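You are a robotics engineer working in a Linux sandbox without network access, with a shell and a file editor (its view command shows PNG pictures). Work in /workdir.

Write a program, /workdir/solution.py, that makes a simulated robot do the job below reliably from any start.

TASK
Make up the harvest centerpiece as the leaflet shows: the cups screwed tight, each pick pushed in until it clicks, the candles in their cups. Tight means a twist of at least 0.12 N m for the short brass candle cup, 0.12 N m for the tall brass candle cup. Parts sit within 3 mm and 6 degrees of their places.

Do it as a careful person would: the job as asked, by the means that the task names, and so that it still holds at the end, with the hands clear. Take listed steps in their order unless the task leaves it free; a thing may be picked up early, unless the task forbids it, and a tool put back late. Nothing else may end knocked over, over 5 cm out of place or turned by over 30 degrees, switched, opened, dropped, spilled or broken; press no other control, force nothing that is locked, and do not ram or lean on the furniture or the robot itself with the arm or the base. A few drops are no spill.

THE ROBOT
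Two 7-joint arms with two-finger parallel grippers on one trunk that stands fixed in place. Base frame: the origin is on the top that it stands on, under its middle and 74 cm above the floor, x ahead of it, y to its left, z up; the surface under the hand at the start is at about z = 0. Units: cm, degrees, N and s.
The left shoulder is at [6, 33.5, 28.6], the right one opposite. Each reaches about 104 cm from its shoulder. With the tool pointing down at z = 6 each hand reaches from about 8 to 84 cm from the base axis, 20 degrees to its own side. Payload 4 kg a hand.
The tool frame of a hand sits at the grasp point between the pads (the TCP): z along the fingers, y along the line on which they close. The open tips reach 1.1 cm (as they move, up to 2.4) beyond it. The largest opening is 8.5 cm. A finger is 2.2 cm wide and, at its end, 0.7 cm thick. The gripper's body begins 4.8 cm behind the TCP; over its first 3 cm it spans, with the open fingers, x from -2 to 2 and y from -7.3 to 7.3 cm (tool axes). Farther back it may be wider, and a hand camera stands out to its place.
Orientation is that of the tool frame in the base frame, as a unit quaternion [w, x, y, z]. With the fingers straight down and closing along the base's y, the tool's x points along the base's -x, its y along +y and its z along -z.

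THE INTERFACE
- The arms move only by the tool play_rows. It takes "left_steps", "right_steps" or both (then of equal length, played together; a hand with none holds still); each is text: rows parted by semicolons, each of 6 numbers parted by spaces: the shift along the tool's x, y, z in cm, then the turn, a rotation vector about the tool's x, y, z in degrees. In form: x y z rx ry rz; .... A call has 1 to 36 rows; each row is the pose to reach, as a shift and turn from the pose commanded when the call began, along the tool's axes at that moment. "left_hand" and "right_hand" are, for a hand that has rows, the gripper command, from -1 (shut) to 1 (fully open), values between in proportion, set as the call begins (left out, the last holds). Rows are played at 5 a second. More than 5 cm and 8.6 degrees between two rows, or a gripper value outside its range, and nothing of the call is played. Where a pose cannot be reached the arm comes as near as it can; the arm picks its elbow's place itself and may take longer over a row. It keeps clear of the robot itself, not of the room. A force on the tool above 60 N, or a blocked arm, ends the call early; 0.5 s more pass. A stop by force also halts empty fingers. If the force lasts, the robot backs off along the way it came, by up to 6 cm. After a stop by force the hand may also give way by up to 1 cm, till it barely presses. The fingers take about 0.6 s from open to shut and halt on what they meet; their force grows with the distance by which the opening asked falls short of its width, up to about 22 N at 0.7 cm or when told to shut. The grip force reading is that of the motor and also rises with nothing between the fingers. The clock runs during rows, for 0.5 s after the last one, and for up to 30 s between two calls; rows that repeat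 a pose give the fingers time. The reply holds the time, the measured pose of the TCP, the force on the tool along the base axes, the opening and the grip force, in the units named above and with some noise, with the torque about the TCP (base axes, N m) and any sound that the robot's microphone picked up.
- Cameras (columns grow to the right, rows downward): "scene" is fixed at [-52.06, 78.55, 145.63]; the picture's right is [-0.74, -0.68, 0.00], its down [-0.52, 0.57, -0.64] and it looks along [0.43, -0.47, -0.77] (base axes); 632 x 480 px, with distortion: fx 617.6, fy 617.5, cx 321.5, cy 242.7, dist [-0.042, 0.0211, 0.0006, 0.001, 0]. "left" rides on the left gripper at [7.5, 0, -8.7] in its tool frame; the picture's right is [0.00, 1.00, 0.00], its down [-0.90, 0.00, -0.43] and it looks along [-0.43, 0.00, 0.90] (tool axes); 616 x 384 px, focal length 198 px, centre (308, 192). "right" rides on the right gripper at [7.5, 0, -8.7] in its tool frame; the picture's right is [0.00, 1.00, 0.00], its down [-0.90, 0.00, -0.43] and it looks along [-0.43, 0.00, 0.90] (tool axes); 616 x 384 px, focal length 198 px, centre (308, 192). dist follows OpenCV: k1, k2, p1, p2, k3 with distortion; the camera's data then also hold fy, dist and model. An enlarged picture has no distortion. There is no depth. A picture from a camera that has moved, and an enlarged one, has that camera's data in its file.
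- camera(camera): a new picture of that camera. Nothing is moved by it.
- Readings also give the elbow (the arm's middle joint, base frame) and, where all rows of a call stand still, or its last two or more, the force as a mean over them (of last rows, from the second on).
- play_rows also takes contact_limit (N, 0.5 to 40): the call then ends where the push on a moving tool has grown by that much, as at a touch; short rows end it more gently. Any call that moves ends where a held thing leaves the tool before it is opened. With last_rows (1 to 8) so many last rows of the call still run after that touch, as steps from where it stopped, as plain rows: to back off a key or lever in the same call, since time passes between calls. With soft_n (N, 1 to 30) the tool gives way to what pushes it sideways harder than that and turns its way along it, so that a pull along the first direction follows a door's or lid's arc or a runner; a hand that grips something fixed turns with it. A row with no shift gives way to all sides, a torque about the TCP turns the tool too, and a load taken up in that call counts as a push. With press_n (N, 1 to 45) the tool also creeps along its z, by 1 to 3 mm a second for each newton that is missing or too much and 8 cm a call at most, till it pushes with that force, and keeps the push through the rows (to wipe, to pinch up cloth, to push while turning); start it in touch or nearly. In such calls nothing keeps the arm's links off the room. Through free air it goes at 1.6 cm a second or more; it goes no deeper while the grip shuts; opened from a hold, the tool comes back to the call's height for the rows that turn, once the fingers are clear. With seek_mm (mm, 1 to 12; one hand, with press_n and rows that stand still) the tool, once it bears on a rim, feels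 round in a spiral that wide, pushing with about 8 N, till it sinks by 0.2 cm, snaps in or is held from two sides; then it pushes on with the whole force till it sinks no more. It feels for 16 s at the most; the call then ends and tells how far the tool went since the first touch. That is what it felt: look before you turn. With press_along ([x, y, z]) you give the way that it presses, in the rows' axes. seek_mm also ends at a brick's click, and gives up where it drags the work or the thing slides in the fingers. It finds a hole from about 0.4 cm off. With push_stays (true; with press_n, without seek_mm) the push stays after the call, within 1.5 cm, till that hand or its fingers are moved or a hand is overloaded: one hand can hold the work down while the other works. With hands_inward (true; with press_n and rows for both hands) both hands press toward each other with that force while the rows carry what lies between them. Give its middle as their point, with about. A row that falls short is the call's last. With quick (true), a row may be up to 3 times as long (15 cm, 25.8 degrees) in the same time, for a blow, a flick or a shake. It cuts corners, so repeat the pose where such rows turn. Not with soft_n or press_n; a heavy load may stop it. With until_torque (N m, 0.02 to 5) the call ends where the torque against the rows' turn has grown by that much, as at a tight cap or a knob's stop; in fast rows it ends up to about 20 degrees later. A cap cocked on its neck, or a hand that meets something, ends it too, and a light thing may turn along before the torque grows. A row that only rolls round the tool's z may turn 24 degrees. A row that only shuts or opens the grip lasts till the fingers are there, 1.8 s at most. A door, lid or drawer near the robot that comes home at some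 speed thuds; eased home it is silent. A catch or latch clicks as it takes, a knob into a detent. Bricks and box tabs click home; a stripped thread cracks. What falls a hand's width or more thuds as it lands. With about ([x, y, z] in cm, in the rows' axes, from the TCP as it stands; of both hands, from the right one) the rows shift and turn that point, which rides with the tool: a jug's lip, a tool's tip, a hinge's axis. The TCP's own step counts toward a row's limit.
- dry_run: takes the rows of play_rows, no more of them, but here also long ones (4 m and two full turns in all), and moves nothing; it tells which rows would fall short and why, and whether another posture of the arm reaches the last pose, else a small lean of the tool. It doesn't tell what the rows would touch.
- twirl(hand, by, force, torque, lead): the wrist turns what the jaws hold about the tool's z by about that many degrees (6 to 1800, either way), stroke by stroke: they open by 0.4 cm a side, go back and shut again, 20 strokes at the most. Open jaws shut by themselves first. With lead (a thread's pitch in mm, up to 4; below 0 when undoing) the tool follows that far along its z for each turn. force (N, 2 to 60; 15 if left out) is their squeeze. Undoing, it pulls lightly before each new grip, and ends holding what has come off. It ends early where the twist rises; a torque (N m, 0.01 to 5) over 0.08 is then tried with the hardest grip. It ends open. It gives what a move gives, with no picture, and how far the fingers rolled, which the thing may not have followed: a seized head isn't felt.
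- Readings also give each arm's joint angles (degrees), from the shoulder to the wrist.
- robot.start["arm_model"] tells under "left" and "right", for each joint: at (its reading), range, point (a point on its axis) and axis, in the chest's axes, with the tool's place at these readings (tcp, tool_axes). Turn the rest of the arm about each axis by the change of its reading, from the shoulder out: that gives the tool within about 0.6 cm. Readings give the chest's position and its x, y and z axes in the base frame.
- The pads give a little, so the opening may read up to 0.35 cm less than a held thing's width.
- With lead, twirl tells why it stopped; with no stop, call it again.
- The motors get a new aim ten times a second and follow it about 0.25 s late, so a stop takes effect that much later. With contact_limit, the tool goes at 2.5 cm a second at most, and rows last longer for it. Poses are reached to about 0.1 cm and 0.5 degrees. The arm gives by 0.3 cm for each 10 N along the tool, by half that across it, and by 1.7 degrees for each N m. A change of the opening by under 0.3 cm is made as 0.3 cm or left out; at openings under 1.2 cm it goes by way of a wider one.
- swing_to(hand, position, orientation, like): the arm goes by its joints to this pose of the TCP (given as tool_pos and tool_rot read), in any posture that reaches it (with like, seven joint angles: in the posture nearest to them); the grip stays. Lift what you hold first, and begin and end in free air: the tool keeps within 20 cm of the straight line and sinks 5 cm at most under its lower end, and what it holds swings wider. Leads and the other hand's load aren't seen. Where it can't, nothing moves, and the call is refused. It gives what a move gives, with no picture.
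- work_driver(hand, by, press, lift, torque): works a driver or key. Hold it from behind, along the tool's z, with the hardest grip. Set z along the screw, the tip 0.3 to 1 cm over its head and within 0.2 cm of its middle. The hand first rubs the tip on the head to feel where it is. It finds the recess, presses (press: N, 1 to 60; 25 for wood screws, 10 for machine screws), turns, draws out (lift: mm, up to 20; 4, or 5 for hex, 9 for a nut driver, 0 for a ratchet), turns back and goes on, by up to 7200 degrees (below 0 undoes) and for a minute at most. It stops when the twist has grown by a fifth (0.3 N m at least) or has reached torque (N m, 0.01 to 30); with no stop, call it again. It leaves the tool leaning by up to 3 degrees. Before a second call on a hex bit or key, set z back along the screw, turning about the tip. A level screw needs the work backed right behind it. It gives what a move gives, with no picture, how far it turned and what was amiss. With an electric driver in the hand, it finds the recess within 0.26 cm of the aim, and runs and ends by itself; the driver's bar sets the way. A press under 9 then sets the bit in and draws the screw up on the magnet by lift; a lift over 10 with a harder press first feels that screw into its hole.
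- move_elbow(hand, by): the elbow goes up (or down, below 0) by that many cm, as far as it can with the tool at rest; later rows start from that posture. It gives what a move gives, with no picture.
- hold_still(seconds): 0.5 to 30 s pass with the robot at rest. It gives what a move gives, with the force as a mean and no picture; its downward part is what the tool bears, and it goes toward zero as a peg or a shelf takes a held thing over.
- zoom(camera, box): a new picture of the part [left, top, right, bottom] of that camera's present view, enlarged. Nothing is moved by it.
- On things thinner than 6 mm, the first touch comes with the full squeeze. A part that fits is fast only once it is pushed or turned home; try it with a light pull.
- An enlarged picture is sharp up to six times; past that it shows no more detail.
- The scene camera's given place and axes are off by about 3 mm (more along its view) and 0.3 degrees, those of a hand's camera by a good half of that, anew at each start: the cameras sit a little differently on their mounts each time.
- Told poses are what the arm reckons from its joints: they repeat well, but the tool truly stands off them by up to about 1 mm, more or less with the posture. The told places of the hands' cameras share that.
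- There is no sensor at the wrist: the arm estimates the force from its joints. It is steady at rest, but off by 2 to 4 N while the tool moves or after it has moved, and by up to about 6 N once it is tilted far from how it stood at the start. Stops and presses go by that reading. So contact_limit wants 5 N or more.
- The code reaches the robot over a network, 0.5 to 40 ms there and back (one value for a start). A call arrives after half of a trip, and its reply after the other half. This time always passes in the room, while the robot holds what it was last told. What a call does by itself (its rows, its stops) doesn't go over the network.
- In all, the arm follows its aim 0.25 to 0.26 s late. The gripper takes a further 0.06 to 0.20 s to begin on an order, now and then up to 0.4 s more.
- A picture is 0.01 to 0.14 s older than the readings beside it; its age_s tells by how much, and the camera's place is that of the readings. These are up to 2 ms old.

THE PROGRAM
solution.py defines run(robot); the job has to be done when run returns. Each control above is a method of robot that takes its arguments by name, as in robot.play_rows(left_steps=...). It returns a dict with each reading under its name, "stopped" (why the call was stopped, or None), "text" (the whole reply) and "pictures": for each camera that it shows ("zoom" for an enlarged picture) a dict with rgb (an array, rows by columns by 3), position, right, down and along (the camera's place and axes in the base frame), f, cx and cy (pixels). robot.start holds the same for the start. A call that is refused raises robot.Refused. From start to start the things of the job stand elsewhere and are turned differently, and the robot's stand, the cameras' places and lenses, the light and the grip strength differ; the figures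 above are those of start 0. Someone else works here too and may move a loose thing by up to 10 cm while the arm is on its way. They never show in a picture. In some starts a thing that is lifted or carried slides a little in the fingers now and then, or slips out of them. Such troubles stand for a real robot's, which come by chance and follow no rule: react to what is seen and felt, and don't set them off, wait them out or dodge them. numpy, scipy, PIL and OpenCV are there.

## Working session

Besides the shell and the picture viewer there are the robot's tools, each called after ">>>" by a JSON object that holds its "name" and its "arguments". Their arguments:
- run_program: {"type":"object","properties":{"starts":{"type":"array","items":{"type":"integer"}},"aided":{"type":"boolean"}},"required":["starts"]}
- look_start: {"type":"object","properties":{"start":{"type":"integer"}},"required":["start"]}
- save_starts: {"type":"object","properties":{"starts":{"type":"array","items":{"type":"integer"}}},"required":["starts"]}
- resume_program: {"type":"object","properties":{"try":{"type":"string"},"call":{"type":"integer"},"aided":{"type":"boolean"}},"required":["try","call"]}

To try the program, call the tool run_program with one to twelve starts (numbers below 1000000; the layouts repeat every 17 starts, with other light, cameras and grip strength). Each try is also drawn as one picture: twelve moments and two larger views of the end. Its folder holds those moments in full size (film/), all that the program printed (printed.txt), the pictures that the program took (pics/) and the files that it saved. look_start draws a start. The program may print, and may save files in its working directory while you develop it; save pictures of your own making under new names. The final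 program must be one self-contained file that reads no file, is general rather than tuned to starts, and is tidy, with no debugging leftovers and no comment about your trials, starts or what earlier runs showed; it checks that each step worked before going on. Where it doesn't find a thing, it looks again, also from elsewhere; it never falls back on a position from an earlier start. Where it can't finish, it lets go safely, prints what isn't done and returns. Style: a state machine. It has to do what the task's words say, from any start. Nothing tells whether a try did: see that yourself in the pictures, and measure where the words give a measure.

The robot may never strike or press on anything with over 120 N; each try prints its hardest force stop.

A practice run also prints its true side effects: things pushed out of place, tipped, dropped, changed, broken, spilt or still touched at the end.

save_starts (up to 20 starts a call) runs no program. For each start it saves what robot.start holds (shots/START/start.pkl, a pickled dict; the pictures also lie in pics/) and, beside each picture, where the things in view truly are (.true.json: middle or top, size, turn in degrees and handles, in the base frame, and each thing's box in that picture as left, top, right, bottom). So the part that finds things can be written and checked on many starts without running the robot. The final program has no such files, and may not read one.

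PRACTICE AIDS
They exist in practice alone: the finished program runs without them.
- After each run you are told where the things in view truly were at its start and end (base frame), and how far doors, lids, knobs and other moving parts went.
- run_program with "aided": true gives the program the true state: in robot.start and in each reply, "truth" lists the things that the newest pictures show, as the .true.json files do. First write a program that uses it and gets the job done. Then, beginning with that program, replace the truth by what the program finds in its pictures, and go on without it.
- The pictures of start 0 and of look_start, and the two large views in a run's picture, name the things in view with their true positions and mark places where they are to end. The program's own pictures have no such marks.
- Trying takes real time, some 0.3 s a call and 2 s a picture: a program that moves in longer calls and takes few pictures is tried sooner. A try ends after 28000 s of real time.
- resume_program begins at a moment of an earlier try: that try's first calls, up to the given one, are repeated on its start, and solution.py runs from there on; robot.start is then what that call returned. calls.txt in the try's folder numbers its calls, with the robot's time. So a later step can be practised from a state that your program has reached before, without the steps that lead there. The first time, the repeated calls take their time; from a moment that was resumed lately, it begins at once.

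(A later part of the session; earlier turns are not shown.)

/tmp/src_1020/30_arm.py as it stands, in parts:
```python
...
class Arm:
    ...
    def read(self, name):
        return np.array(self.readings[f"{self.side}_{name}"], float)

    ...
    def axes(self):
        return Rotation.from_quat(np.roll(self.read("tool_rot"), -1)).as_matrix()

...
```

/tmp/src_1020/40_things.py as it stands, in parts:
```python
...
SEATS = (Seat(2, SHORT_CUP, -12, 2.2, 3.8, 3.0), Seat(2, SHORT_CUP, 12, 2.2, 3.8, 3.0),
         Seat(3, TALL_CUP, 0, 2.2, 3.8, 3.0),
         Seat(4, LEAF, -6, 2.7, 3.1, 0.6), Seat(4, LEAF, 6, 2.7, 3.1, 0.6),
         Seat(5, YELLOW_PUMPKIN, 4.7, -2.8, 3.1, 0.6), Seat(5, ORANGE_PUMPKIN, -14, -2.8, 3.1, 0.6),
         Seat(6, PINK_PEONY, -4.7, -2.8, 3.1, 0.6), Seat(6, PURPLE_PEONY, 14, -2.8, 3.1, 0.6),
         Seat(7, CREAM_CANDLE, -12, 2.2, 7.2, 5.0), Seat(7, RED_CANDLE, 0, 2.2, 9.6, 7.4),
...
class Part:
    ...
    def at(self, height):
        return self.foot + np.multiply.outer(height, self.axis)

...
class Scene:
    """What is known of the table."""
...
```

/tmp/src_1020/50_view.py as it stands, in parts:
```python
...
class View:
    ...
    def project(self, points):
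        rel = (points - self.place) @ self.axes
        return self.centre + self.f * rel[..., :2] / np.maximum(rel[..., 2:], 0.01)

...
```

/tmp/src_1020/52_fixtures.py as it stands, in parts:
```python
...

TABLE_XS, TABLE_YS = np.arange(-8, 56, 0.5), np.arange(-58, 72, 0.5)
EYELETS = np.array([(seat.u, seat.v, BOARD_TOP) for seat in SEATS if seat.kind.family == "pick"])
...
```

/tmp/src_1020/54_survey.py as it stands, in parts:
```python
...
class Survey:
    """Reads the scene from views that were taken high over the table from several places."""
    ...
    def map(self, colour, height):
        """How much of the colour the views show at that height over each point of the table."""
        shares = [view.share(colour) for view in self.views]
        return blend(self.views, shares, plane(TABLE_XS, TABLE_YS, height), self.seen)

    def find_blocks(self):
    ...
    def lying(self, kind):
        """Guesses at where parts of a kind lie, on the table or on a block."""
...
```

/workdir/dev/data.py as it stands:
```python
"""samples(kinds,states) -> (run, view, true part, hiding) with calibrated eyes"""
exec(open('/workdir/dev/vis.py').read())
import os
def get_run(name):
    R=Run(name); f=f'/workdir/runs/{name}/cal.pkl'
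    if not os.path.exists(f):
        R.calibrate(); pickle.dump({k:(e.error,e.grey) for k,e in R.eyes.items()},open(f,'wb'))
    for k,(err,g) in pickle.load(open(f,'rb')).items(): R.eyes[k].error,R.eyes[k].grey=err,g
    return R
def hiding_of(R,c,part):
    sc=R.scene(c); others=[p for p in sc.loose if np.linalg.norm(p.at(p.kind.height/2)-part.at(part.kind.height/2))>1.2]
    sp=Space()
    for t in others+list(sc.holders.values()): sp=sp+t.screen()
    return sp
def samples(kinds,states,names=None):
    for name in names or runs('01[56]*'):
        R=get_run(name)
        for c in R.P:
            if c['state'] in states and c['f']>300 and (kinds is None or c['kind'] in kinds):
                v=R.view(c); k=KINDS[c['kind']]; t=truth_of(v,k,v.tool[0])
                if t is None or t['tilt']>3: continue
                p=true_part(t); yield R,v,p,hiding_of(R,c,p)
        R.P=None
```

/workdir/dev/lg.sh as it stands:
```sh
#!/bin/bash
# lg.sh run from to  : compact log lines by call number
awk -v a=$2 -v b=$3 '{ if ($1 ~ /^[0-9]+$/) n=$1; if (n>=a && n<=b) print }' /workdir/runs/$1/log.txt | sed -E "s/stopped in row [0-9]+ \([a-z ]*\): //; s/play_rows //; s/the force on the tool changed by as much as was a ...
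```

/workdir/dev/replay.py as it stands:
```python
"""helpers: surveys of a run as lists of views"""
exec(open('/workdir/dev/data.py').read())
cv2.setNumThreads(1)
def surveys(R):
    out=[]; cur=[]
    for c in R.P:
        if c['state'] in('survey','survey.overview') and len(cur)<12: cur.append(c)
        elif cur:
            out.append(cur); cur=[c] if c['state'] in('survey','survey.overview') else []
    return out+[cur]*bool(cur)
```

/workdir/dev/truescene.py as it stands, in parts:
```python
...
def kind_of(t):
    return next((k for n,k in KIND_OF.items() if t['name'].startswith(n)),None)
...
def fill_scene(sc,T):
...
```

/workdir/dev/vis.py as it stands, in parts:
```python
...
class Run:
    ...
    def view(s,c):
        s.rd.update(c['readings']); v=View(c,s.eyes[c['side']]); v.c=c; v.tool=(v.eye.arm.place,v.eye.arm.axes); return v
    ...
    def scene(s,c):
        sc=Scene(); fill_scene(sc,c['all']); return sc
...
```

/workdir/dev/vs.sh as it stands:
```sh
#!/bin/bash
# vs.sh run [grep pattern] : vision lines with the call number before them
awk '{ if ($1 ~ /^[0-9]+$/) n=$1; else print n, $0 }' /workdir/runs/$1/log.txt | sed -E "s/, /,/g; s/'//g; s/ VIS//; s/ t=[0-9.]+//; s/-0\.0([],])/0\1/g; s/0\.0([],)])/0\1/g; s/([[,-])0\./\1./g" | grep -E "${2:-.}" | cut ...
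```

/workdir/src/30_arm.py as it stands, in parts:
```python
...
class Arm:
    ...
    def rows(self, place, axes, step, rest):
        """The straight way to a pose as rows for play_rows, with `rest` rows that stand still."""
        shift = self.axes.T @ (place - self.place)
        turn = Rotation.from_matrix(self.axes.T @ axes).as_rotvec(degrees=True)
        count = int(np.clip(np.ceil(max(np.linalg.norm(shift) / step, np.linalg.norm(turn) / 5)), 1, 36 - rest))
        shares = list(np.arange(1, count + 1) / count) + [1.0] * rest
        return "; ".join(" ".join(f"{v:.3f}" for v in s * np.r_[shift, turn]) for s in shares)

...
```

View /workdir/runs/019_start27/film.png

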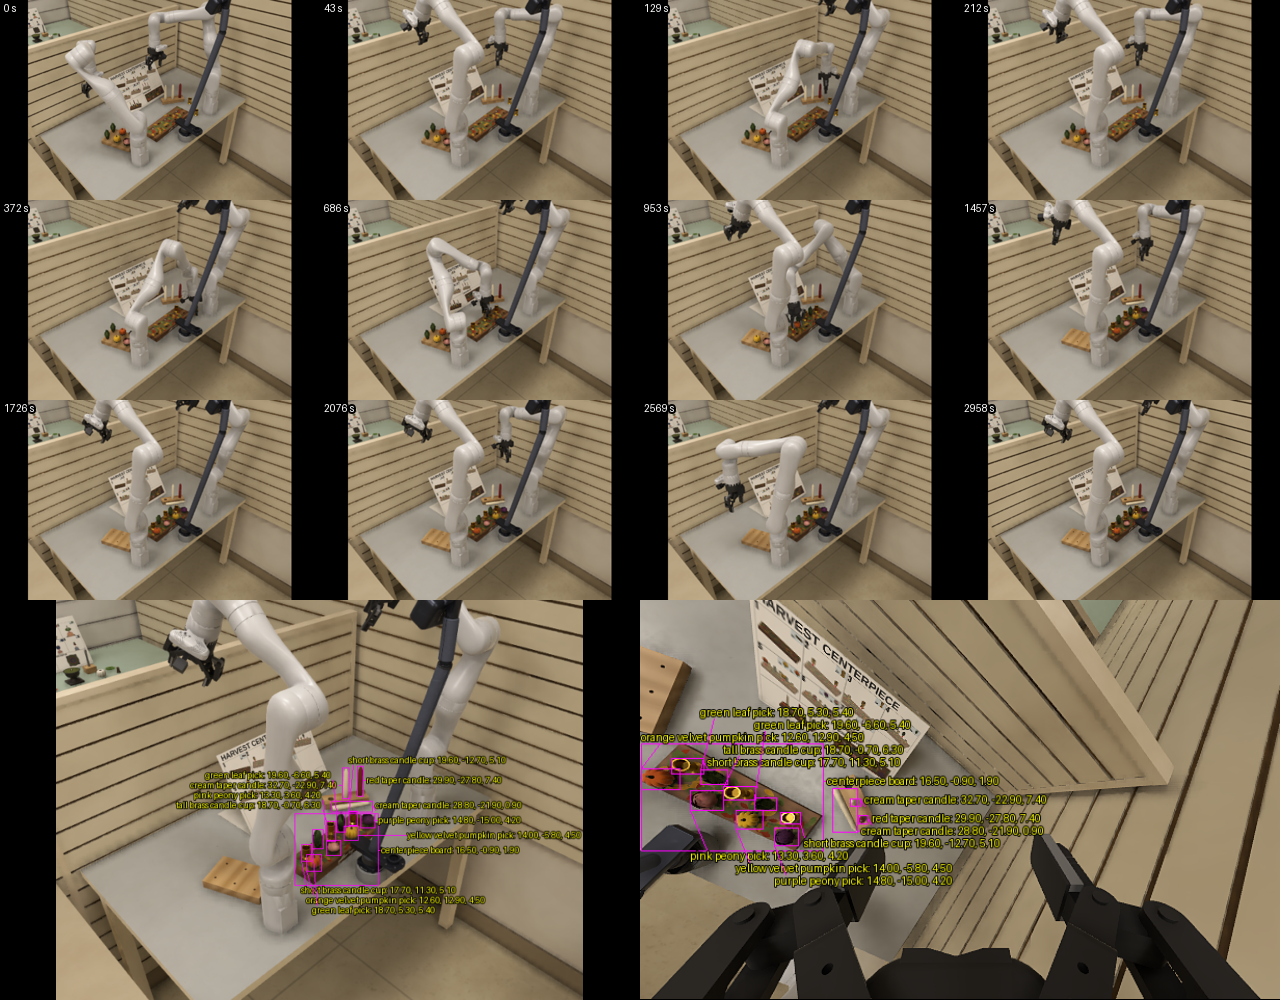

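```bash
cd /workdir; for s in 28 29 32; do echo "== $s"; dev/vs.sh 019_start$s 'TROUBLE|MEDDLE \[|FAILED|locate|confirm' 400 | awk '!s[substr($0,5,50)]++' | sed -E 's/ +/ /g; s/locate/L/; s/confirm/C/' | grep -vE ' C .*,0,0\) ' | cut -c1-110 | tr '\n' ';' ; echo; done; dev/vs.sh 019_start28 read_table 2000 | grep -oE '^[0-9]+|\([a-z ]+,\[[^]]*\],\[[^]]*\]\)' | tr '\n' ' '; dev/vs.sh 019_start32 'measure_board|read_table' 100 | head -8
```

```text
== 28
48 L short cup ([.02,.05,0],0,0) [[.54,.5]];75 L short cup ([0,.02,0],0,0) [[.58,.62]];94 L short cup ([-.01,0,0],0,0) [[.57,.6]];102 L short cup ([-.11,-.08,0],0,0) [[.51,.53]];132 L tall cup ([.04,0,0],0,0) [[.54,.56]];138 MEDDLE [droplift,tall,0,1];140 TROUBLE MEDDLE: the thing left the tool;172 L tall cup ([0,-.03,0],0,0) [[.54,.54]];190 L tall cup ([-.02,-.05,0],0,0) [[.56,.56]];198 L tall cup ([-.04,.13,0],0,0) [[.5,.51]];228 L leaf pick ([0,-.1,0],0,0) [[.69,.53]];255 L leaf pick ([-.07,-.16,0],0,0) [[.69,.48]];261 MEDDLE [dropcarry,leaf,0,.6];297 L leaf pick ([.07,.11,.02],90,90.2) [[.53,.54]];316 L leaf pick ([.07,.19,0],0,0) [[.77,.51]];324 L leaf pick ([-.05,0,0],0,0) [[.72,.54]];351 L orange pumpkin ([-.01,-.18,-.05],0,0) [[.61,.57]];380 L yellow pumpkin ([0,0,-.05],0,0) [[.58,.55]];407 L purple peony ([.06,.05,0],0,0) [[.73,.67]];434 L pink peony ([-.04,.04,0],0,0) [[.68,.57]];440 MEDDLE [dropcarry,pink,0,.5];469 TROUBLE no pink peony is seen within reach;648 L cream candle ([-.06,.05,0],0,0) [[.51,.62]];672 L red candle ([-.08,.07,0],0,0) [[.53,.71]];678 MEDDLE [droplift,red,0,1];709 L red candle ([-.1,.07,0],0,0) [[.53,.7]];733 L cream candle ([-.09,.13,0],0,0) [[.47,.66]];
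== 29
48 L short cup ([.01,-.01,0],0,0) [[.55,.53]];59 MEDDLE [offset,short,0,(0.55,0)];88 L short cup ([.02,.01,0],0,0) [[.54,.55]];116 L tall cup ([-.12,.01,0],0,0) [[.53,.59]];129 MEDDLE [unscrew,tall,0,400];131 TROUBLE MEDDLE: not tight;156 L leaf pick ([-.02,-.07,0],0,0) [[.66,.55]];167 MEDDLE [offset,leaf,0,(0.85,0)];224 L leaf pick ([-.04,-.12,0],0,0) [[.65,.49]];249 L yellow pumpkin ([-.03,-.06,-.05],0,0) [[.55,.52]];264 MEDDLE [noclick,yellow,0,1];288 L orange pumpkin ([-.06,-.1,-.05],0,0) [[.67,.51]];299 MEDDLE [offset,orange,0,(0.1,.6)];336 L purple peony ([-.11,-.07,0],0,0) [[.64,.57]];352 MEDDLE [halfin,purple,0,1];362 L pink peony ([-.05,0,0],0,0) [[.66,.58]];373 MEDDLE [regrip,pink,0,1];373 TROUBLE MEDDLE: will not go in;374 TROUBLE the pink peony needs a new grip;385 L pink peony ([-.12,-.04,0],0,0) [[.63,.53]];390 L pink peony ([-.1,-.01,0],0,0) [[.65,.58]];414 L cream candle ([.03,-.03,0],0,0) [[.39,.58]];426 MEDDLE [offset,cream,0,(-.45,.1)];444 L red candle ([-.13,-.04,0],0,0) [[.56,.7]];468 L cream candle ([-.17,-.07,0],0,0) [[.28,.53]];
== 32
48 L short cup ([.07,-.01,0],0,0) [[.54,.49]];74 L short cup ([-.02,-.03,0],0,0) [[.53,.52]];84 MEDDLE [board,short,0,[4,5,8]];93 L short cup ([-.04,-.01,0],0,0) [[.54,.55]];101 L short cup ([0,.06,0],0,0) [[.5,.55]];112 measure_board FAILED the board is no longer where it was [[.18,0]];112 TROUBLE the board is no longer where it was;161 L tall cup ([-.03,0,0],0,0) [[.58,.52]];172 MEDDLE [regrip,tall,0,1];172 TROUBLE MEDDLE: will not go in;173 TROUBLE the tall cup needs a new grip;184 L tall cup ([-.07,-.03,0],0,0) [[.53,.58]];191 L tall cup ([-.1,.04,0],0,0) [[.52,.46]];219 L leaf pick ([-.02,.04,0],0,0) [[.64,.56]];233 MEDDLE [noclick,leaf,0,1];256 L leaf pick ([-.01,.02,0],0,0) [[.64,.51]];280 L yellow pumpkin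 ([-.01,.02,-.05],0,0) [[.52,.47]];305 L orange pumpkin ([0,.01,-.05],0,0) [[.64,.53]];316 MEDDLE [letgo,orange,0,1];322 TROUBLE the orange pumpkin was put down on the table;354 L orange pumpkin ([-.02,.08,-.32],66,66.6) [[.56,.61]];380 L purple peony ([-.06,.06,0],0,0) [[.69,.73]];406 L pink peony ([-.1,.04,0],0,0) [[.68,.61]];433 L cream candle ([-.04,-.01,0],0,0) [[.48,.53]];442 MEDDLE [dropaim,cream,0,1];444 TROUBLE MEDDLE: the thing left the tool;474 L cream candle ([.01,.03,0],0,0) [[.53,.67]];497 L cream candle ([0,-.01,0],0,0) [[.55,.63]];523 L red candle ([-.1,.02,0],0,0) [[.59,.69]];534 MEDDLE [regrip,red,0,1];534 TROUBLE the red candle needs a new grip;545 L red candle ([-.07,-.02,0],0,0) [[.64,.62]];550 L red candle ([-.08,0,0],0,0) [[.63,.62]];
24 165 292 (leaf pick,[33.87,28.14,1.82],[-.49,.87,-.04]) 469 491 514 534 557 578 600 624 644 705 779 24 read_table [.2,-.1,0] 0 [(orange pumpkin,[30.23,48.94,4.25]),(yellow pumpkin,[28.56,55.47,4.25]),
59 measure_board 1 [.06,-.03,.14] was [.07,-.04,.26] [[.61,.56]]
112 measure_board FAILED the board is no longer where it was [[.18,0]]
138 read_table [.2,-.1,0] 1 [(purple peony,[23.77,47.31,4.0]),(orange pumpkin,[30.28,48.94,4.25]),(y
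143 measure_board 0 [-.05,-.07,.01] was [.2,-.1,0] [[.56,.62]]
202 measure_board 2 [-.06,-.06,.22] was [-.05,.03,.01] [[.54,.48]]
230 measure_board 4 [.03,.03,.45] was [.04,-.06,.22] [[.52,.43]]
267 measure_board 3 [.03,.01,.33] was [.03,.03,.45] [[.49,.37]]
```

```bash
cd /workdir; grep -n "MEDDLE \[" runs/019_start29/log.txt | head -3; awk '{ if ($1 ~ /^[0-9]+$/) n=$1; if ($3 ~ /^enter/ && $0 ~ /contact_limit.: 7/) print }' runs/019_start29/log.txt | sed -E "s/.*^//; s/stopped in row.*got/TOUCH/; s/play_rows //; s/\{[^}]*\}//; s/ q \[[^]]*\]//; s/, /,/g" | cut -c1-150 | head -70
```

```text
68:MEDDLE ['offset', 'short', 0, (0.55, 0)]
149:MEDDLE ['unscrew', 'tall', 0, 400]
197:MEDDLE ['offset', 'leaf', 0, (0.85, 0)]
62 152.7 enter.<genexpr>.tap left  p [24.85,9.86,7.28] w 2.84 F [0.7,-0.5,0.1] TOUCH HELD d=[-0.49,0.0,-0.04] tilt 0/0
63 153.8 enter.<genexpr>.tap left  p [24.86,9.86,7.28] w 2.84 F [0.5,-1.1,-0.3] TOUCH HELD d=[-0.5,0.01,-0.04] tilt 0/0
68 159.0 enter.<genexpr>.tap left  p [24.61,10.13,7.25] w 2.84 F [-0.2,-0.9,-0.1] TOUCH HELD d=[-0.55,0.03,-0.07] tilt 0/0
69 160.0 enter.<genexpr>.tap left  p [24.62,10.11,7.25] w 2.84 F [0.1,-1.0,0.5] TOUCH HELD d=[-0.51,-0.06,-0.07] tilt 0/0
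72 163.5 enter.<genexpr>.tap left  p [25.08,9.59,6.84] w 2.84 F [-0.6,0.2,2.6] TOUCH HELD d=[-0.49,0.04,-0.08] tilt 0/0
104 324.2 enter.<genexpr>.tap right  p [27.2,33.43,6.87] w 2.88 F [0.3,-1.2,3.4]  HELD d=[-0.02,-0.02,0.02] tilt 0/0
129 463.4 enter.<genexpr>.tap right  p [26.26,21.47,9.27] w 2.84 F [-0.8,-2.4,3.7]  HELD d=[-0.11,-0.02,-0.03] tilt 0/0
141 559.3 enter.<genexpr>.tap right  p [26.14,21.51,9.26] w 2.84 F [0.1,-0.9,1.0] TOUCH HELD d=[0.05,-0.03,-0.1] tilt 0/0
169 709.9 enter.<genexpr>.tap left  p [25.9,16.38,8.9] w 3.44 F [-1.0,-0.4,1.1] TOUCH HELD d=[-0.85,0.0,0.26] tilt 1/0
170 711.0 enter.<genexpr>.tap left  p [25.94,16.42,8.9] w 3.44 F [-0.2,-0.3,0.2] TOUCH HELD d=[-0.92,0.02,0.29] tilt 1/0
175 716.1 enter.<genexpr>.tap left  p [25.84,16.87,8.91] w 3.44 F [0.9,0.5,0.3] TOUCH HELD d=[-0.87,0.03,0.28] tilt 1/0
176 717.1 enter.<genexpr>.tap left  p [25.84,16.86,8.91] w 3.44 F [0.9,0.9,0.2] TOUCH HELD d=[-0.88,0.03,0.28] tilt 1/0
181 722.5 enter.<genexpr>.tap left  p [26.03,15.99,8.9] w 3.44 F [0.0,1.7,1.3] TOUCH HELD d=[-0.85,0.03,0.26] tilt 1/0
182 723.6 enter.<genexpr>.tap left  p [25.95,15.95,8.92] w 3.44 F [-0.1,1.9,1.5] TOUCH HELD d=[-0.89,0.05,0.3] tilt 1/0
187 729.1 enter.<genexpr>.tap left  p [25.44,16.55,8.9] w 3.44 F [-1.0,0.0,-0.1] TOUCH HELD d=[-0.89,0.04,0.28] tilt 0/0
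188 730.1 enter.<genexpr>.tap left  p [25.43,16.54,8.9] w 3.44 F [-1.5,0.1,-0.3] TOUCH HELD d=[-0.9,0.03,0.28] tilt 0/0
193 735.5 enter.<genexpr>.tap left  p [26.32,16.33,8.88] w 3.44 F [0.1,0.1,1.0] TOUCH HELD d=[-0.91,0.01,0.26] tilt 1/0
194 736.5 enter.<genexpr>.tap left  p [26.32,16.31,8.88] w 3.44 F [0.0,-0.2,0.3] TOUCH HELD d=[-0.84,0.02,0.24] tilt 1/0
197 740.1 enter.<genexpr>.tap left  p [25.57,16.12,8.9] w 3.44 F [0.3,1.6,-0.3] TOUCH HELD d=[-0.93,0.05,0.29] tilt 1/1
198 741.2 enter.<genexpr>.tap left  p [25.57,16.12,8.89] w 3.44 F [-0.5,0.8,-1.3] TOUCH HELD d=[-0.93,0.05,0.28] tilt 1/0
203 746.6 enter.<genexpr>.tap left  p [26.25,16.71,8.87] w 3.44 F [-0.8,0.5,1.7] TOUCH HELD d=[-0.85,0.05,0.23] tilt 0/0
204 747.6 enter.<genexpr>.tap left  p [26.25,16.71,8.87] w 3.44 F [-1.0,0.5,0.8] TOUCH HELD d=[-0.85,0.05,0.23] tilt 0/0
208 752.2 enter.<genexpr>.tap left  p [25.73,17.38,8.88] w 3.44 F [0.5,0.8,0.9] TOUCH HELD d=[-0.88,0.02,0.25] tilt 0/0
209 753.2 enter.<genexpr>.tap left  p [25.73,17.35,8.88] w 3.44 F [1.1,0.6,0.8] TOUCH HELD d=[-0.9,0.02,0.26] tilt 0/0
214 760.0 enter.<genexpr>.tap left  p [26.07,15.56,7.13] w 3.44 F [1.2,-0.1,1.7]  HELD d=[-0.87,-0.03,0.3] tilt 0/0
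239 806.3 enter.<genexpr>.tap left  p [27.17,27.51,6.98] w 3.44 F [0.5,0.7,-1.1]  HELD d=[-0.02,0.07,0.0] tilt 0/0
264 853.3 enter.<genexpr>.tap left  p [20.71,17.31,6.95] w 4.16 F [1.6,-1.0,0.6]  HELD d=[-0.07,0.01,0.02] tilt 1/0
303 926.0 enter.<genexpr>.tap left  p [22.09,35.49,8.75] w 4.16 F [1.6,-0.1,0.5] TOUCH HELD d=[-0.21,0.59,-0.09] tilt 1/0
304 927.0 enter.<genexpr>.tap left  p [22.08,35.49,8.75] w 4.16 F [2.0,0.2,1.3] TOUCH HELD d=[-0.21,0.59,-0.1] tilt 1/0
309 932.5 enter.<genexpr>.tap left  p [21.63,35.62,8.75] w 4.16 F [-1.0,1.1,0.8] TOUCH HELD d=[-0.24,0.63,-0.08] tilt 0/0
310 933.5 enter.<genexpr>.tap left  p [21.66,35.65,8.75] w 4.16 F [-0.3,0.2,0.7] TOUCH HELD d=[-0.25,0.66,-0.07] tilt 0/0
313 937.1 enter.<genexpr>.tap left  p [22.54,35.34,8.74] w 4.16 F [0.5,1.1,0.6] TOUCH HELD d=[-0.25,0.65,-0.08] tilt 0/0
314 938.1 enter.<genexpr>.tap left  p [22.54,35.34,8.74] w 4.16 F [0.6,1.7,1.5] TOUCH HELD d=[-0.24,0.65,-0.08] tilt 0/0
318 942.7 enter.<genexpr>.tap left  p [21.63,35.21,8.73] w 4.16 F [2.0,0.6,0.5] TOUCH HELD d=[-0.25,0.62,-0.09] tilt 0/0
319 943.7 enter.<genexpr>.tap left  p [21.64,35.2,8.73] w 4.16 F [1.6,-0.5,0.9] TOUCH HELD d=[-0.26,0.61,-0.08] tilt 0/0
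324 949.4 enter.<genexpr>.tap left  p [22.41,35.86,8.44] w 4.16 F [0.3,1.4,-1.5] TOUCH HELD d=[-0.24,0.56,-0.08] tilt 0/0
325 951.1 enter.<genexpr>.tap left  p [22.45,35.83,7.11] w 4.16 F [1.5,2.7,2.0]  HELD d=[-0.3,0.56,-0.08] tilt 1/0
352 1000.4 enter.<genexpr>.tap left  p [19.92,8.09,7.08] w 4.2 F [1.1,-0.1,0.5]  HELD d=[-0.13,0.05,0.04] tilt 1/0
381 1056.8 enter.<genexpr>.tap left  p [23.28,57.23,6.5] w 4.2 F [0.0,-2.5,-0.9]  HELD d=[-0.12,-0.02,-0.3] tilt 1/0
404 1095.0 enter.<genexpr>.tap left  p [21.62,26.68,7.29] w 4.2 F [1.9,-0.8,0.6]  HELD d=[-0.21,0.02,-0.18] tilt 1/0
430 1138.9 enter.<genexpr>.tap left  p [25.21,9.25,18.24] w 1.84 F [0.1,1.2,0.2] TOUCH HELD d=[0.36,0.14,-0.33] tilt 0/0
431 1139.9 enter.<genexpr>.tap left  p [25.23,9.18,18.26] w 1.84 F [0.3,0.1,1.1] TOUCH HELD d=[0.26,0.11,-0.29] tilt 1/0
434 1144.5 enter.<genexpr>.tap left  p [25.0,9.48,16.22] w 1.84 F [1.1,1.3,-0.1]  HELD d=[0.31,0.08,-0.34] tilt 0/0
459 1188.4 enter.<genexpr>.tap right  p [26.14,21.46,18.46] w 1.8 F [-0.7,1.3,1.8]  HELD d=[-0.19,-0.04,-0.11] tilt 1/0
483 1230.9 enter.<genexpr>.tap right  p [27.16,33.56,16.0] w 1.8 F [0.4,-0.6,7.2]  HELD d=[-0.04,-0.04,0.24] tilt 1/0
```

```bash
cd /workdir; dev/lg.sh 019_start29 264 282 175 | sed -E 's/ q \[[^]]*\]//'; dev/lg.sh 019_start29 352 357 175| sed -E 's/ q \[[^]]*\]//'; dev/lg.sh 019_start32 233 250 175| sed -E 's/ q \[[^]]*\]//' | grep -E 'click|push|VIS' | grep -v swing_to
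```

```text
264 853.3 enter.<genexpr>.tap left {contact_limit: 7} p [20.71,17.31,6.95] w 4.16 F [1.6,-1.0,0.6]  HELD d=[-0.07,0.01,0.02] tilt 1/0
MEDDLE [noclick,yellow,0,1]
265 855.2 press left {press_n: 4} p [20.73,17.32,6.54] w 4.16 F [3.7,-0.9,4.2]  HELD d=[-0.09,0.02,0.02] tilt 1/0
266 857.6 release left {left_hand: 0.31} p [20.74,17.32,6.58] w 5.64 F [2.4,-0.3,0.0]  HELD d=[0.01,0.02,0.02] tilt 0/0
267 859.3 release left  p [20.71,17.39,11.15] w 5.64 F [0.7,-2.9,-1.1]  
268 861.0 push.reach.park left  p [20.73,17.4,18.17] w 5.64 F [0.6,0.0,1.3]  
269 863.2 push.reach.park swing_to left  p [38.52,20.86,39.53] w 5.64 F [-1.0,-2.2,-0.7]  
270 865.5 push.reach.park swing_to left  p [35.12,32.91,66.15] w 5.64 F [-0.5,-1.3,0.4]  
271 868.6 push.reach swing_to right  p [43.25,-4.87,47.34] w 4.28 F [0.4,-1.1,-0.2]  
272 870.9 push.reach swing_to right  p [20.61,17.33,21.77] w 4.28 F [2.4,0.0,0.0]  
273 874.4 push.reach right {contact_limit: 15} p [20.69,17.38,14.78] w 4.28 F [-0.6,0.1,2.6]  
274 876.3 push right {right_hand: -1.0} p [20.69,17.39,14.79] w 0.0 F [-0.6,0.0,2.6]  
275 879.9 push right {contact_limit: 7} p [20.77,17.43,10.84] w 0.0 F [-0.3,-0.8,5.0]  
276 881.8 push.press right {press_n: 20} p [20.79,17.43,10.68] w 0.0 F [-1.2,-4.5,19.3] heard: snap 
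277 883.5 push right  p [20.67,17.35,13.74] w 0.0 F [0.2,-0.9,-1.3]  
278 884.6 push right  p [20.64,17.36,14.77] w 0.0 F [0.1,0.6,-0.8]  
279 886.5 push right {right_hand: 0.40} p [20.66,17.36,14.78] w 6.0 F [0.1,0.5,-0.8]  
280 None check.confirm.view_of zoom right 
VIS confirm yellow pumpkin ([-0.01,0.08,-0.05],0,0.0)  [[0.48,0.5]] t=0.1
281 888.8 approach left {left_hand: 0.43} p [35.13,32.91,66.14] w 6.12 F [-0.4,-1.0,0.3]  
282 890.3 approach.reach.park right  p [20.66,17.38,21.79] w 6.0 F [0.2,-0.9,-0.2]  
352 1000.4 enter.<genexpr>.tap left {contact_limit: 7} p [19.92,8.09,7.08] w 4.2 F [1.1,-0.1,0.5]  HELD d=[-0.13,0.05,0.04] tilt 1/0
MEDDLE [halfin,purple,0,1]
353 1002.3 press left {press_n: 4} p [19.95,8.05,6.56] w 4.2 F [2.7,-1.9,-0.7] heard: snap HELD d=[-0.02,0.03,0.06] tilt 0/0
354 1004.0 release left {left_hand: 0.33} p [19.91,8.07,6.55] w 5.68 F [2.0,-0.4,-1.2]  HELD d=[0.0,0.06,0.03] tilt 0/0
355 1005.8 release left  p [19.89,8.13,10.85] w 5.68 F [1.3,-3.3,-0.4]  
356 None check.confirm.view_of zoom left 
VIS confirm purple peony ([-0.01,0.11,0.0],0,0.0)  [[0.68,0.51]] t=0.3
357 1008.3 approach left {left_hand: 0.45} p [19.88,8.13,10.83] w 6.16 F [1.3,-3.4,-0.3]  
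MEDDLE [noclick,leaf,0,1]
237 777.3 push.reach.park left  p [25.43,12.47,20.24] w 5.0 F [-1.6,-1.0,-0.6]  
242 789.4 push.reach right {contact_limit: 15} p [25.49,12.5,16.65] w 4.36 F [0.2,-1.3,-0.2]  
243 791.3 push right {right_hand: -1.0} p [25.49,12.5,16.65] w 0.0 F [0.1,-1.3,-0.2]  
244 794.8 push right {contact_limit: 7} p [25.51,12.56,12.73] w 0.0 F [0.9,1.1,2.4]  
245 796.7 push.press right {press_n: 20} p [25.5,12.69,12.63] w 0.0 F [-0.1,-3.9,19.8] heard: snap 
246 798.5 push right  p [25.43,12.45,15.52] w 0.0 F [0.3,1.6,-0.9]  
247 799.6 push right  p [25.48,12.54,16.68] w 0.0 F [0.9,0.6,-1.1]  
248 801.7 push right {right_hand: 0.40} p [25.48,12.54,16.67] w 6.04 F [0.7,0.7,-1.3]  
VIS confirm leaf pick ([-0.02,0.05,-0.0],0,0.0)  [[0.64,0.55]] t=0.3
```

```bash
cd /workdir; export OMP_NUM_THREADS=1; cat > /tmp/e1.py <<'EOF'
exec(open('/workdir/dev/replay.py').read())
R=get_run('019_start28'); SS=[s for s in surveys(R) if len(s)>=8]; R.P=None
P=SS[3]; V=[R.view(c) for c in P if c['f']<300]; ims=[]
for v in V:
    im=v.rgb.astype(np.uint8).copy()
    for x,y,col in [(x,y,(0,255,0)) for x in (-8,56) for y in range(-58,73,5)]+[(x,y,(0,255,0)) for y in (-58,72) for x in range(-8,57,4)]+[(x,y,(255,0,0)) for x in (66,) for y in range(-58,101,5)]+[(x,y,(255,0,0)) for y in (100,) for x in range(-8,66,4)]:
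        p=np.array([x,y,0.]); 
        if (p-v.place)@v.axes[:,2]>1: cv2.circle(im,tuple(int(a) for a in np.clip(v.project(p),-999,999)),2,col,-1)
    ims.append(im)
cv2.imwrite('/workdir/dev/a.png',np.vstack([np.hstack(ims[i:i+2]) for i in (0,2,4)])[...,::-1])
EOF
timeout 300 python3 /tmp/e1.py
```

```text
(no output)
```

View /workdir/dev/a.png

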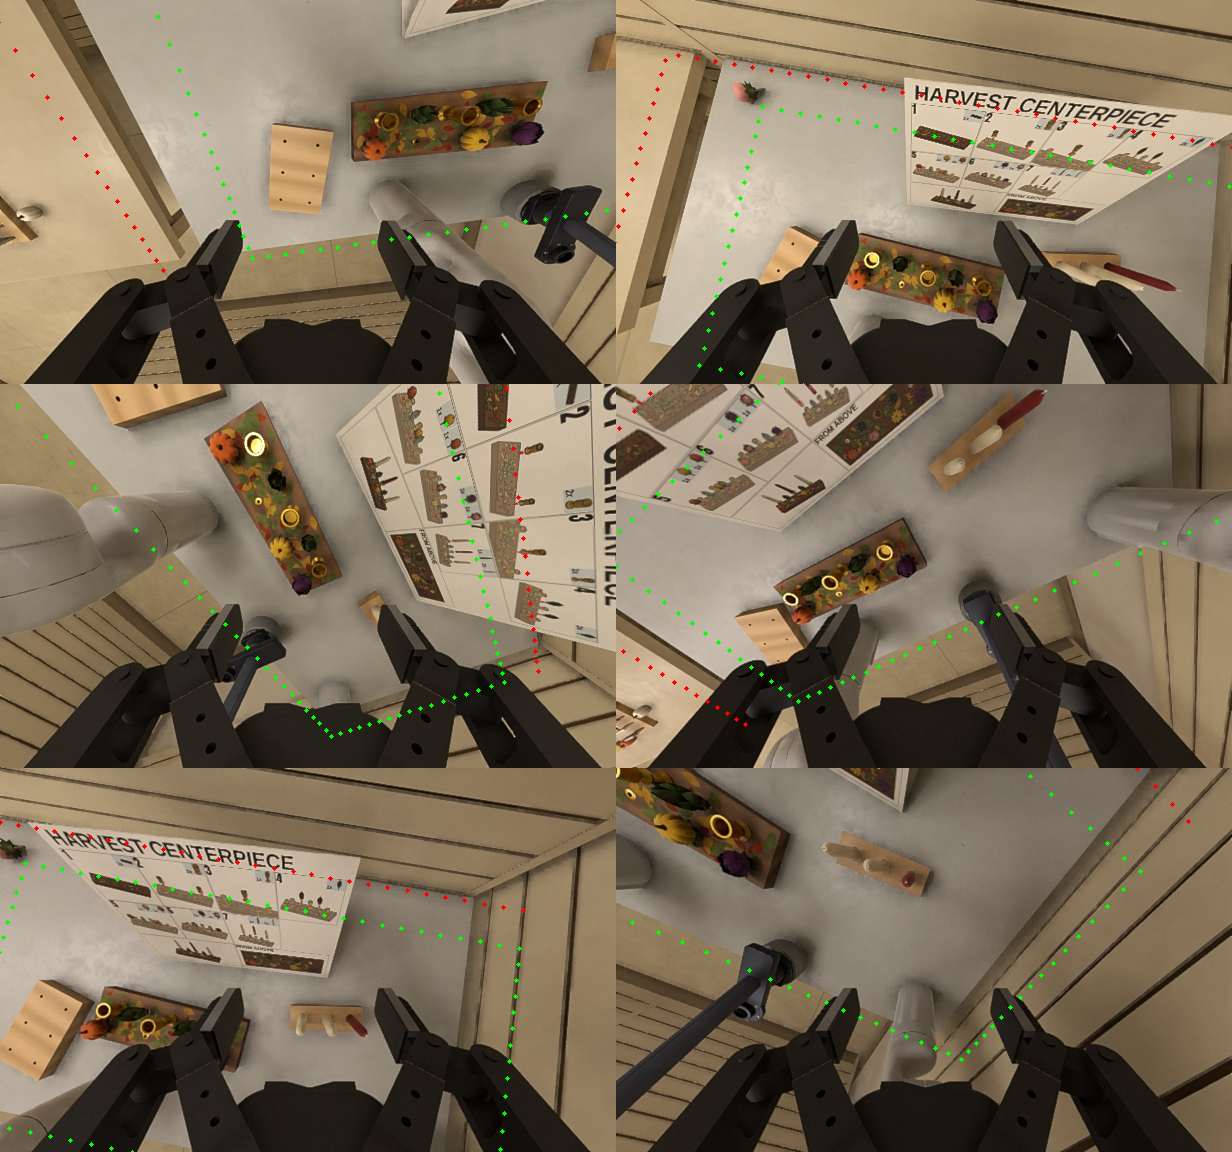

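```bash
cd /workdir; export OMP_NUM_THREADS=1; sed -i 's/np.arange(-8, 56, 0.5), np.arange(-58, 72, 0.5)/np.arange(-7, 63, 0.5), np.arange(-62, 85, 0.5)/' src/52_fixtures.py; cat > dev/evallying.py <<'EOF'
"""evallying.py run:k ... : true and false lying guesses of all kinds in survey k of a run"""
exec(open('/workdir/dev/replay.py').read())
for arg in sys.argv[1:]:
    name,ks=arg.split(':'); R=get_run(name); SS=[s for s in surveys(R) if len(s)>=8]; R.P=None
    for k in map(int,ks.split(',')):
        P=SS[k]; V=[R.view(c) for c in P]; c=P[-1]; true=Scene(); true.seated=[SEATS[i] for i in c['seated'] or []]; true.board=R.scene(c).board
        fill_scene(true,c['all']); sc=Scene(); sc.seated=list(true.seated); sc.leaflet=true.leaflet; sc.board=true.board
        for e in R.eyes.values(): e.calibrated=True
        S=Survey(V,sc); S.find_blocks(); sc.loose=[p for p in true.loose if any(t['tilt']<5 and np.linalg.norm(p.at(p.kind.height/2)-t['centre'])<.5 for t in c['all'] if kind_of(t))]
        def err(p): return min([np.linalg.norm(p.at(p.kind.height/2)-t['centre']) for t in c['all'] if kind_of(t) is p.kind and t['tilt']>20]+[99])
        t0=time.time(); out=[]
        for kind in {s.kind for s in SEATS}:
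            for s,p in S.lying(kind):
                if s>0.45 or err(p)<2: out.append((round(float(s),2),kind.name[:6],'TRUE %.1f'%err(p) if err(p)<2 else p.at(kind.height/2).round().astype(int).tolist()))
        print(name,k,'t%.0f'%(time.time()-t0),sorted(out,key=lambda o:-o[0])[:8],flush=True)
EOF
(timeout 560 python3 dev/evallying.py 019_start27:4,6,7 016_start25:1 > /tmp/l1.txt 2>&1 &); timeout 560 python3 dev/evallying.py 019_start28:2,3,5 019_start32:2 > /tmp/l2.txt 2>&1; sleep 15; cat /tmp/l1.txt /tmp/l2.txt | sed "s/'//g; s/, /,/g"
```

```text
019_start27 4 t130 [(0.94,cream ,TRUE 0.1),(0.89,cream ,TRUE 0.3),(0.81,short ,[18,-1,1]),(0.8,cream ,[2,72,3]),(0.79,tall c,[18,0,1]),(0.77,tall c,[13,-5,4]),(0.71,cream ,[23,66,1]),(0.69,short ,[19,-12,5])]
019_start27 6 t130 [(1.28,red ca,[30,-28,4]),(1.04,cream ,TRUE 0.1),(1.04,cream ,TRUE 0.1),(1.01,red ca,[30,-28,6]),(0.82,short ,[18,-1,2]),(0.81,cream ,[33,-24,3]),(0.76,purple,[14,-16,4]),(0.72,leaf p,[15,13,3])]
019_start27 7 t101 [(1.16,red ca,[30,-29,5]),(1.09,red ca,[30,-29,6]),(0.98,cream ,TRUE 0.2),(0.98,cream ,TRUE 0.3),(0.91,tall c,[12,-6,2]),(0.85,leaf p,[16,14,1]),(0.79,tall c,[17,12,1]),(0.75,short ,[19,-1,1])]
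019_start28 2 t150 [(1.08,leaf p,TRUE 0.1),(1.08,leaf p,TRUE 0.1),(0.82,short ,[25,35,3]),(0.7,short ,[18,15,1]),(0.65,tall c,[23,15,5]),(0.59,cream ,[-3,60,4]),(0.56,cream ,[40,-46,0]),(0.56,cream ,[-3,44,4])]
019_start28 3 t118 [(0.94,leaf p,[59,74,2]),(0.94,leaf p,[59,73,3]),(0.88,short ,[25,35,1]),(0.78,short ,[23,12,2]),(0.75,pink p,TRUE 0.3),(0.75,pink p,TRUE 0.5),(0.66,yellow,[22,35,3]),(0.64,tall c,[21,13,3])]
019_start28 5 t84 [(0.84,pink p,[58,73,5]),(0.72,leaf p,[23,35,2]),(0.71,short ,[24,36,4]),(0.69,tall c,[23,38,2]),(0.67,cream ,[29,-46,1]),(0.67,tall c,[21,13,3]),(0.65,short ,[19,18,4]),(0.64,yellow,[20,16,3])]
019_start32 2 t111 [(0.94,pink p,[21,54,4]),(0.93,short ,[25,19,1]),(0.92,orange,TRUE 0.3),(0.91,orange,TRUE 0.3),(0.81,tall c,[24,30,1]),(0.78,tall c,[25,8,1]),(0.78,tall c,[25,8,1]),(0.77,short ,[19,13,3])]
```

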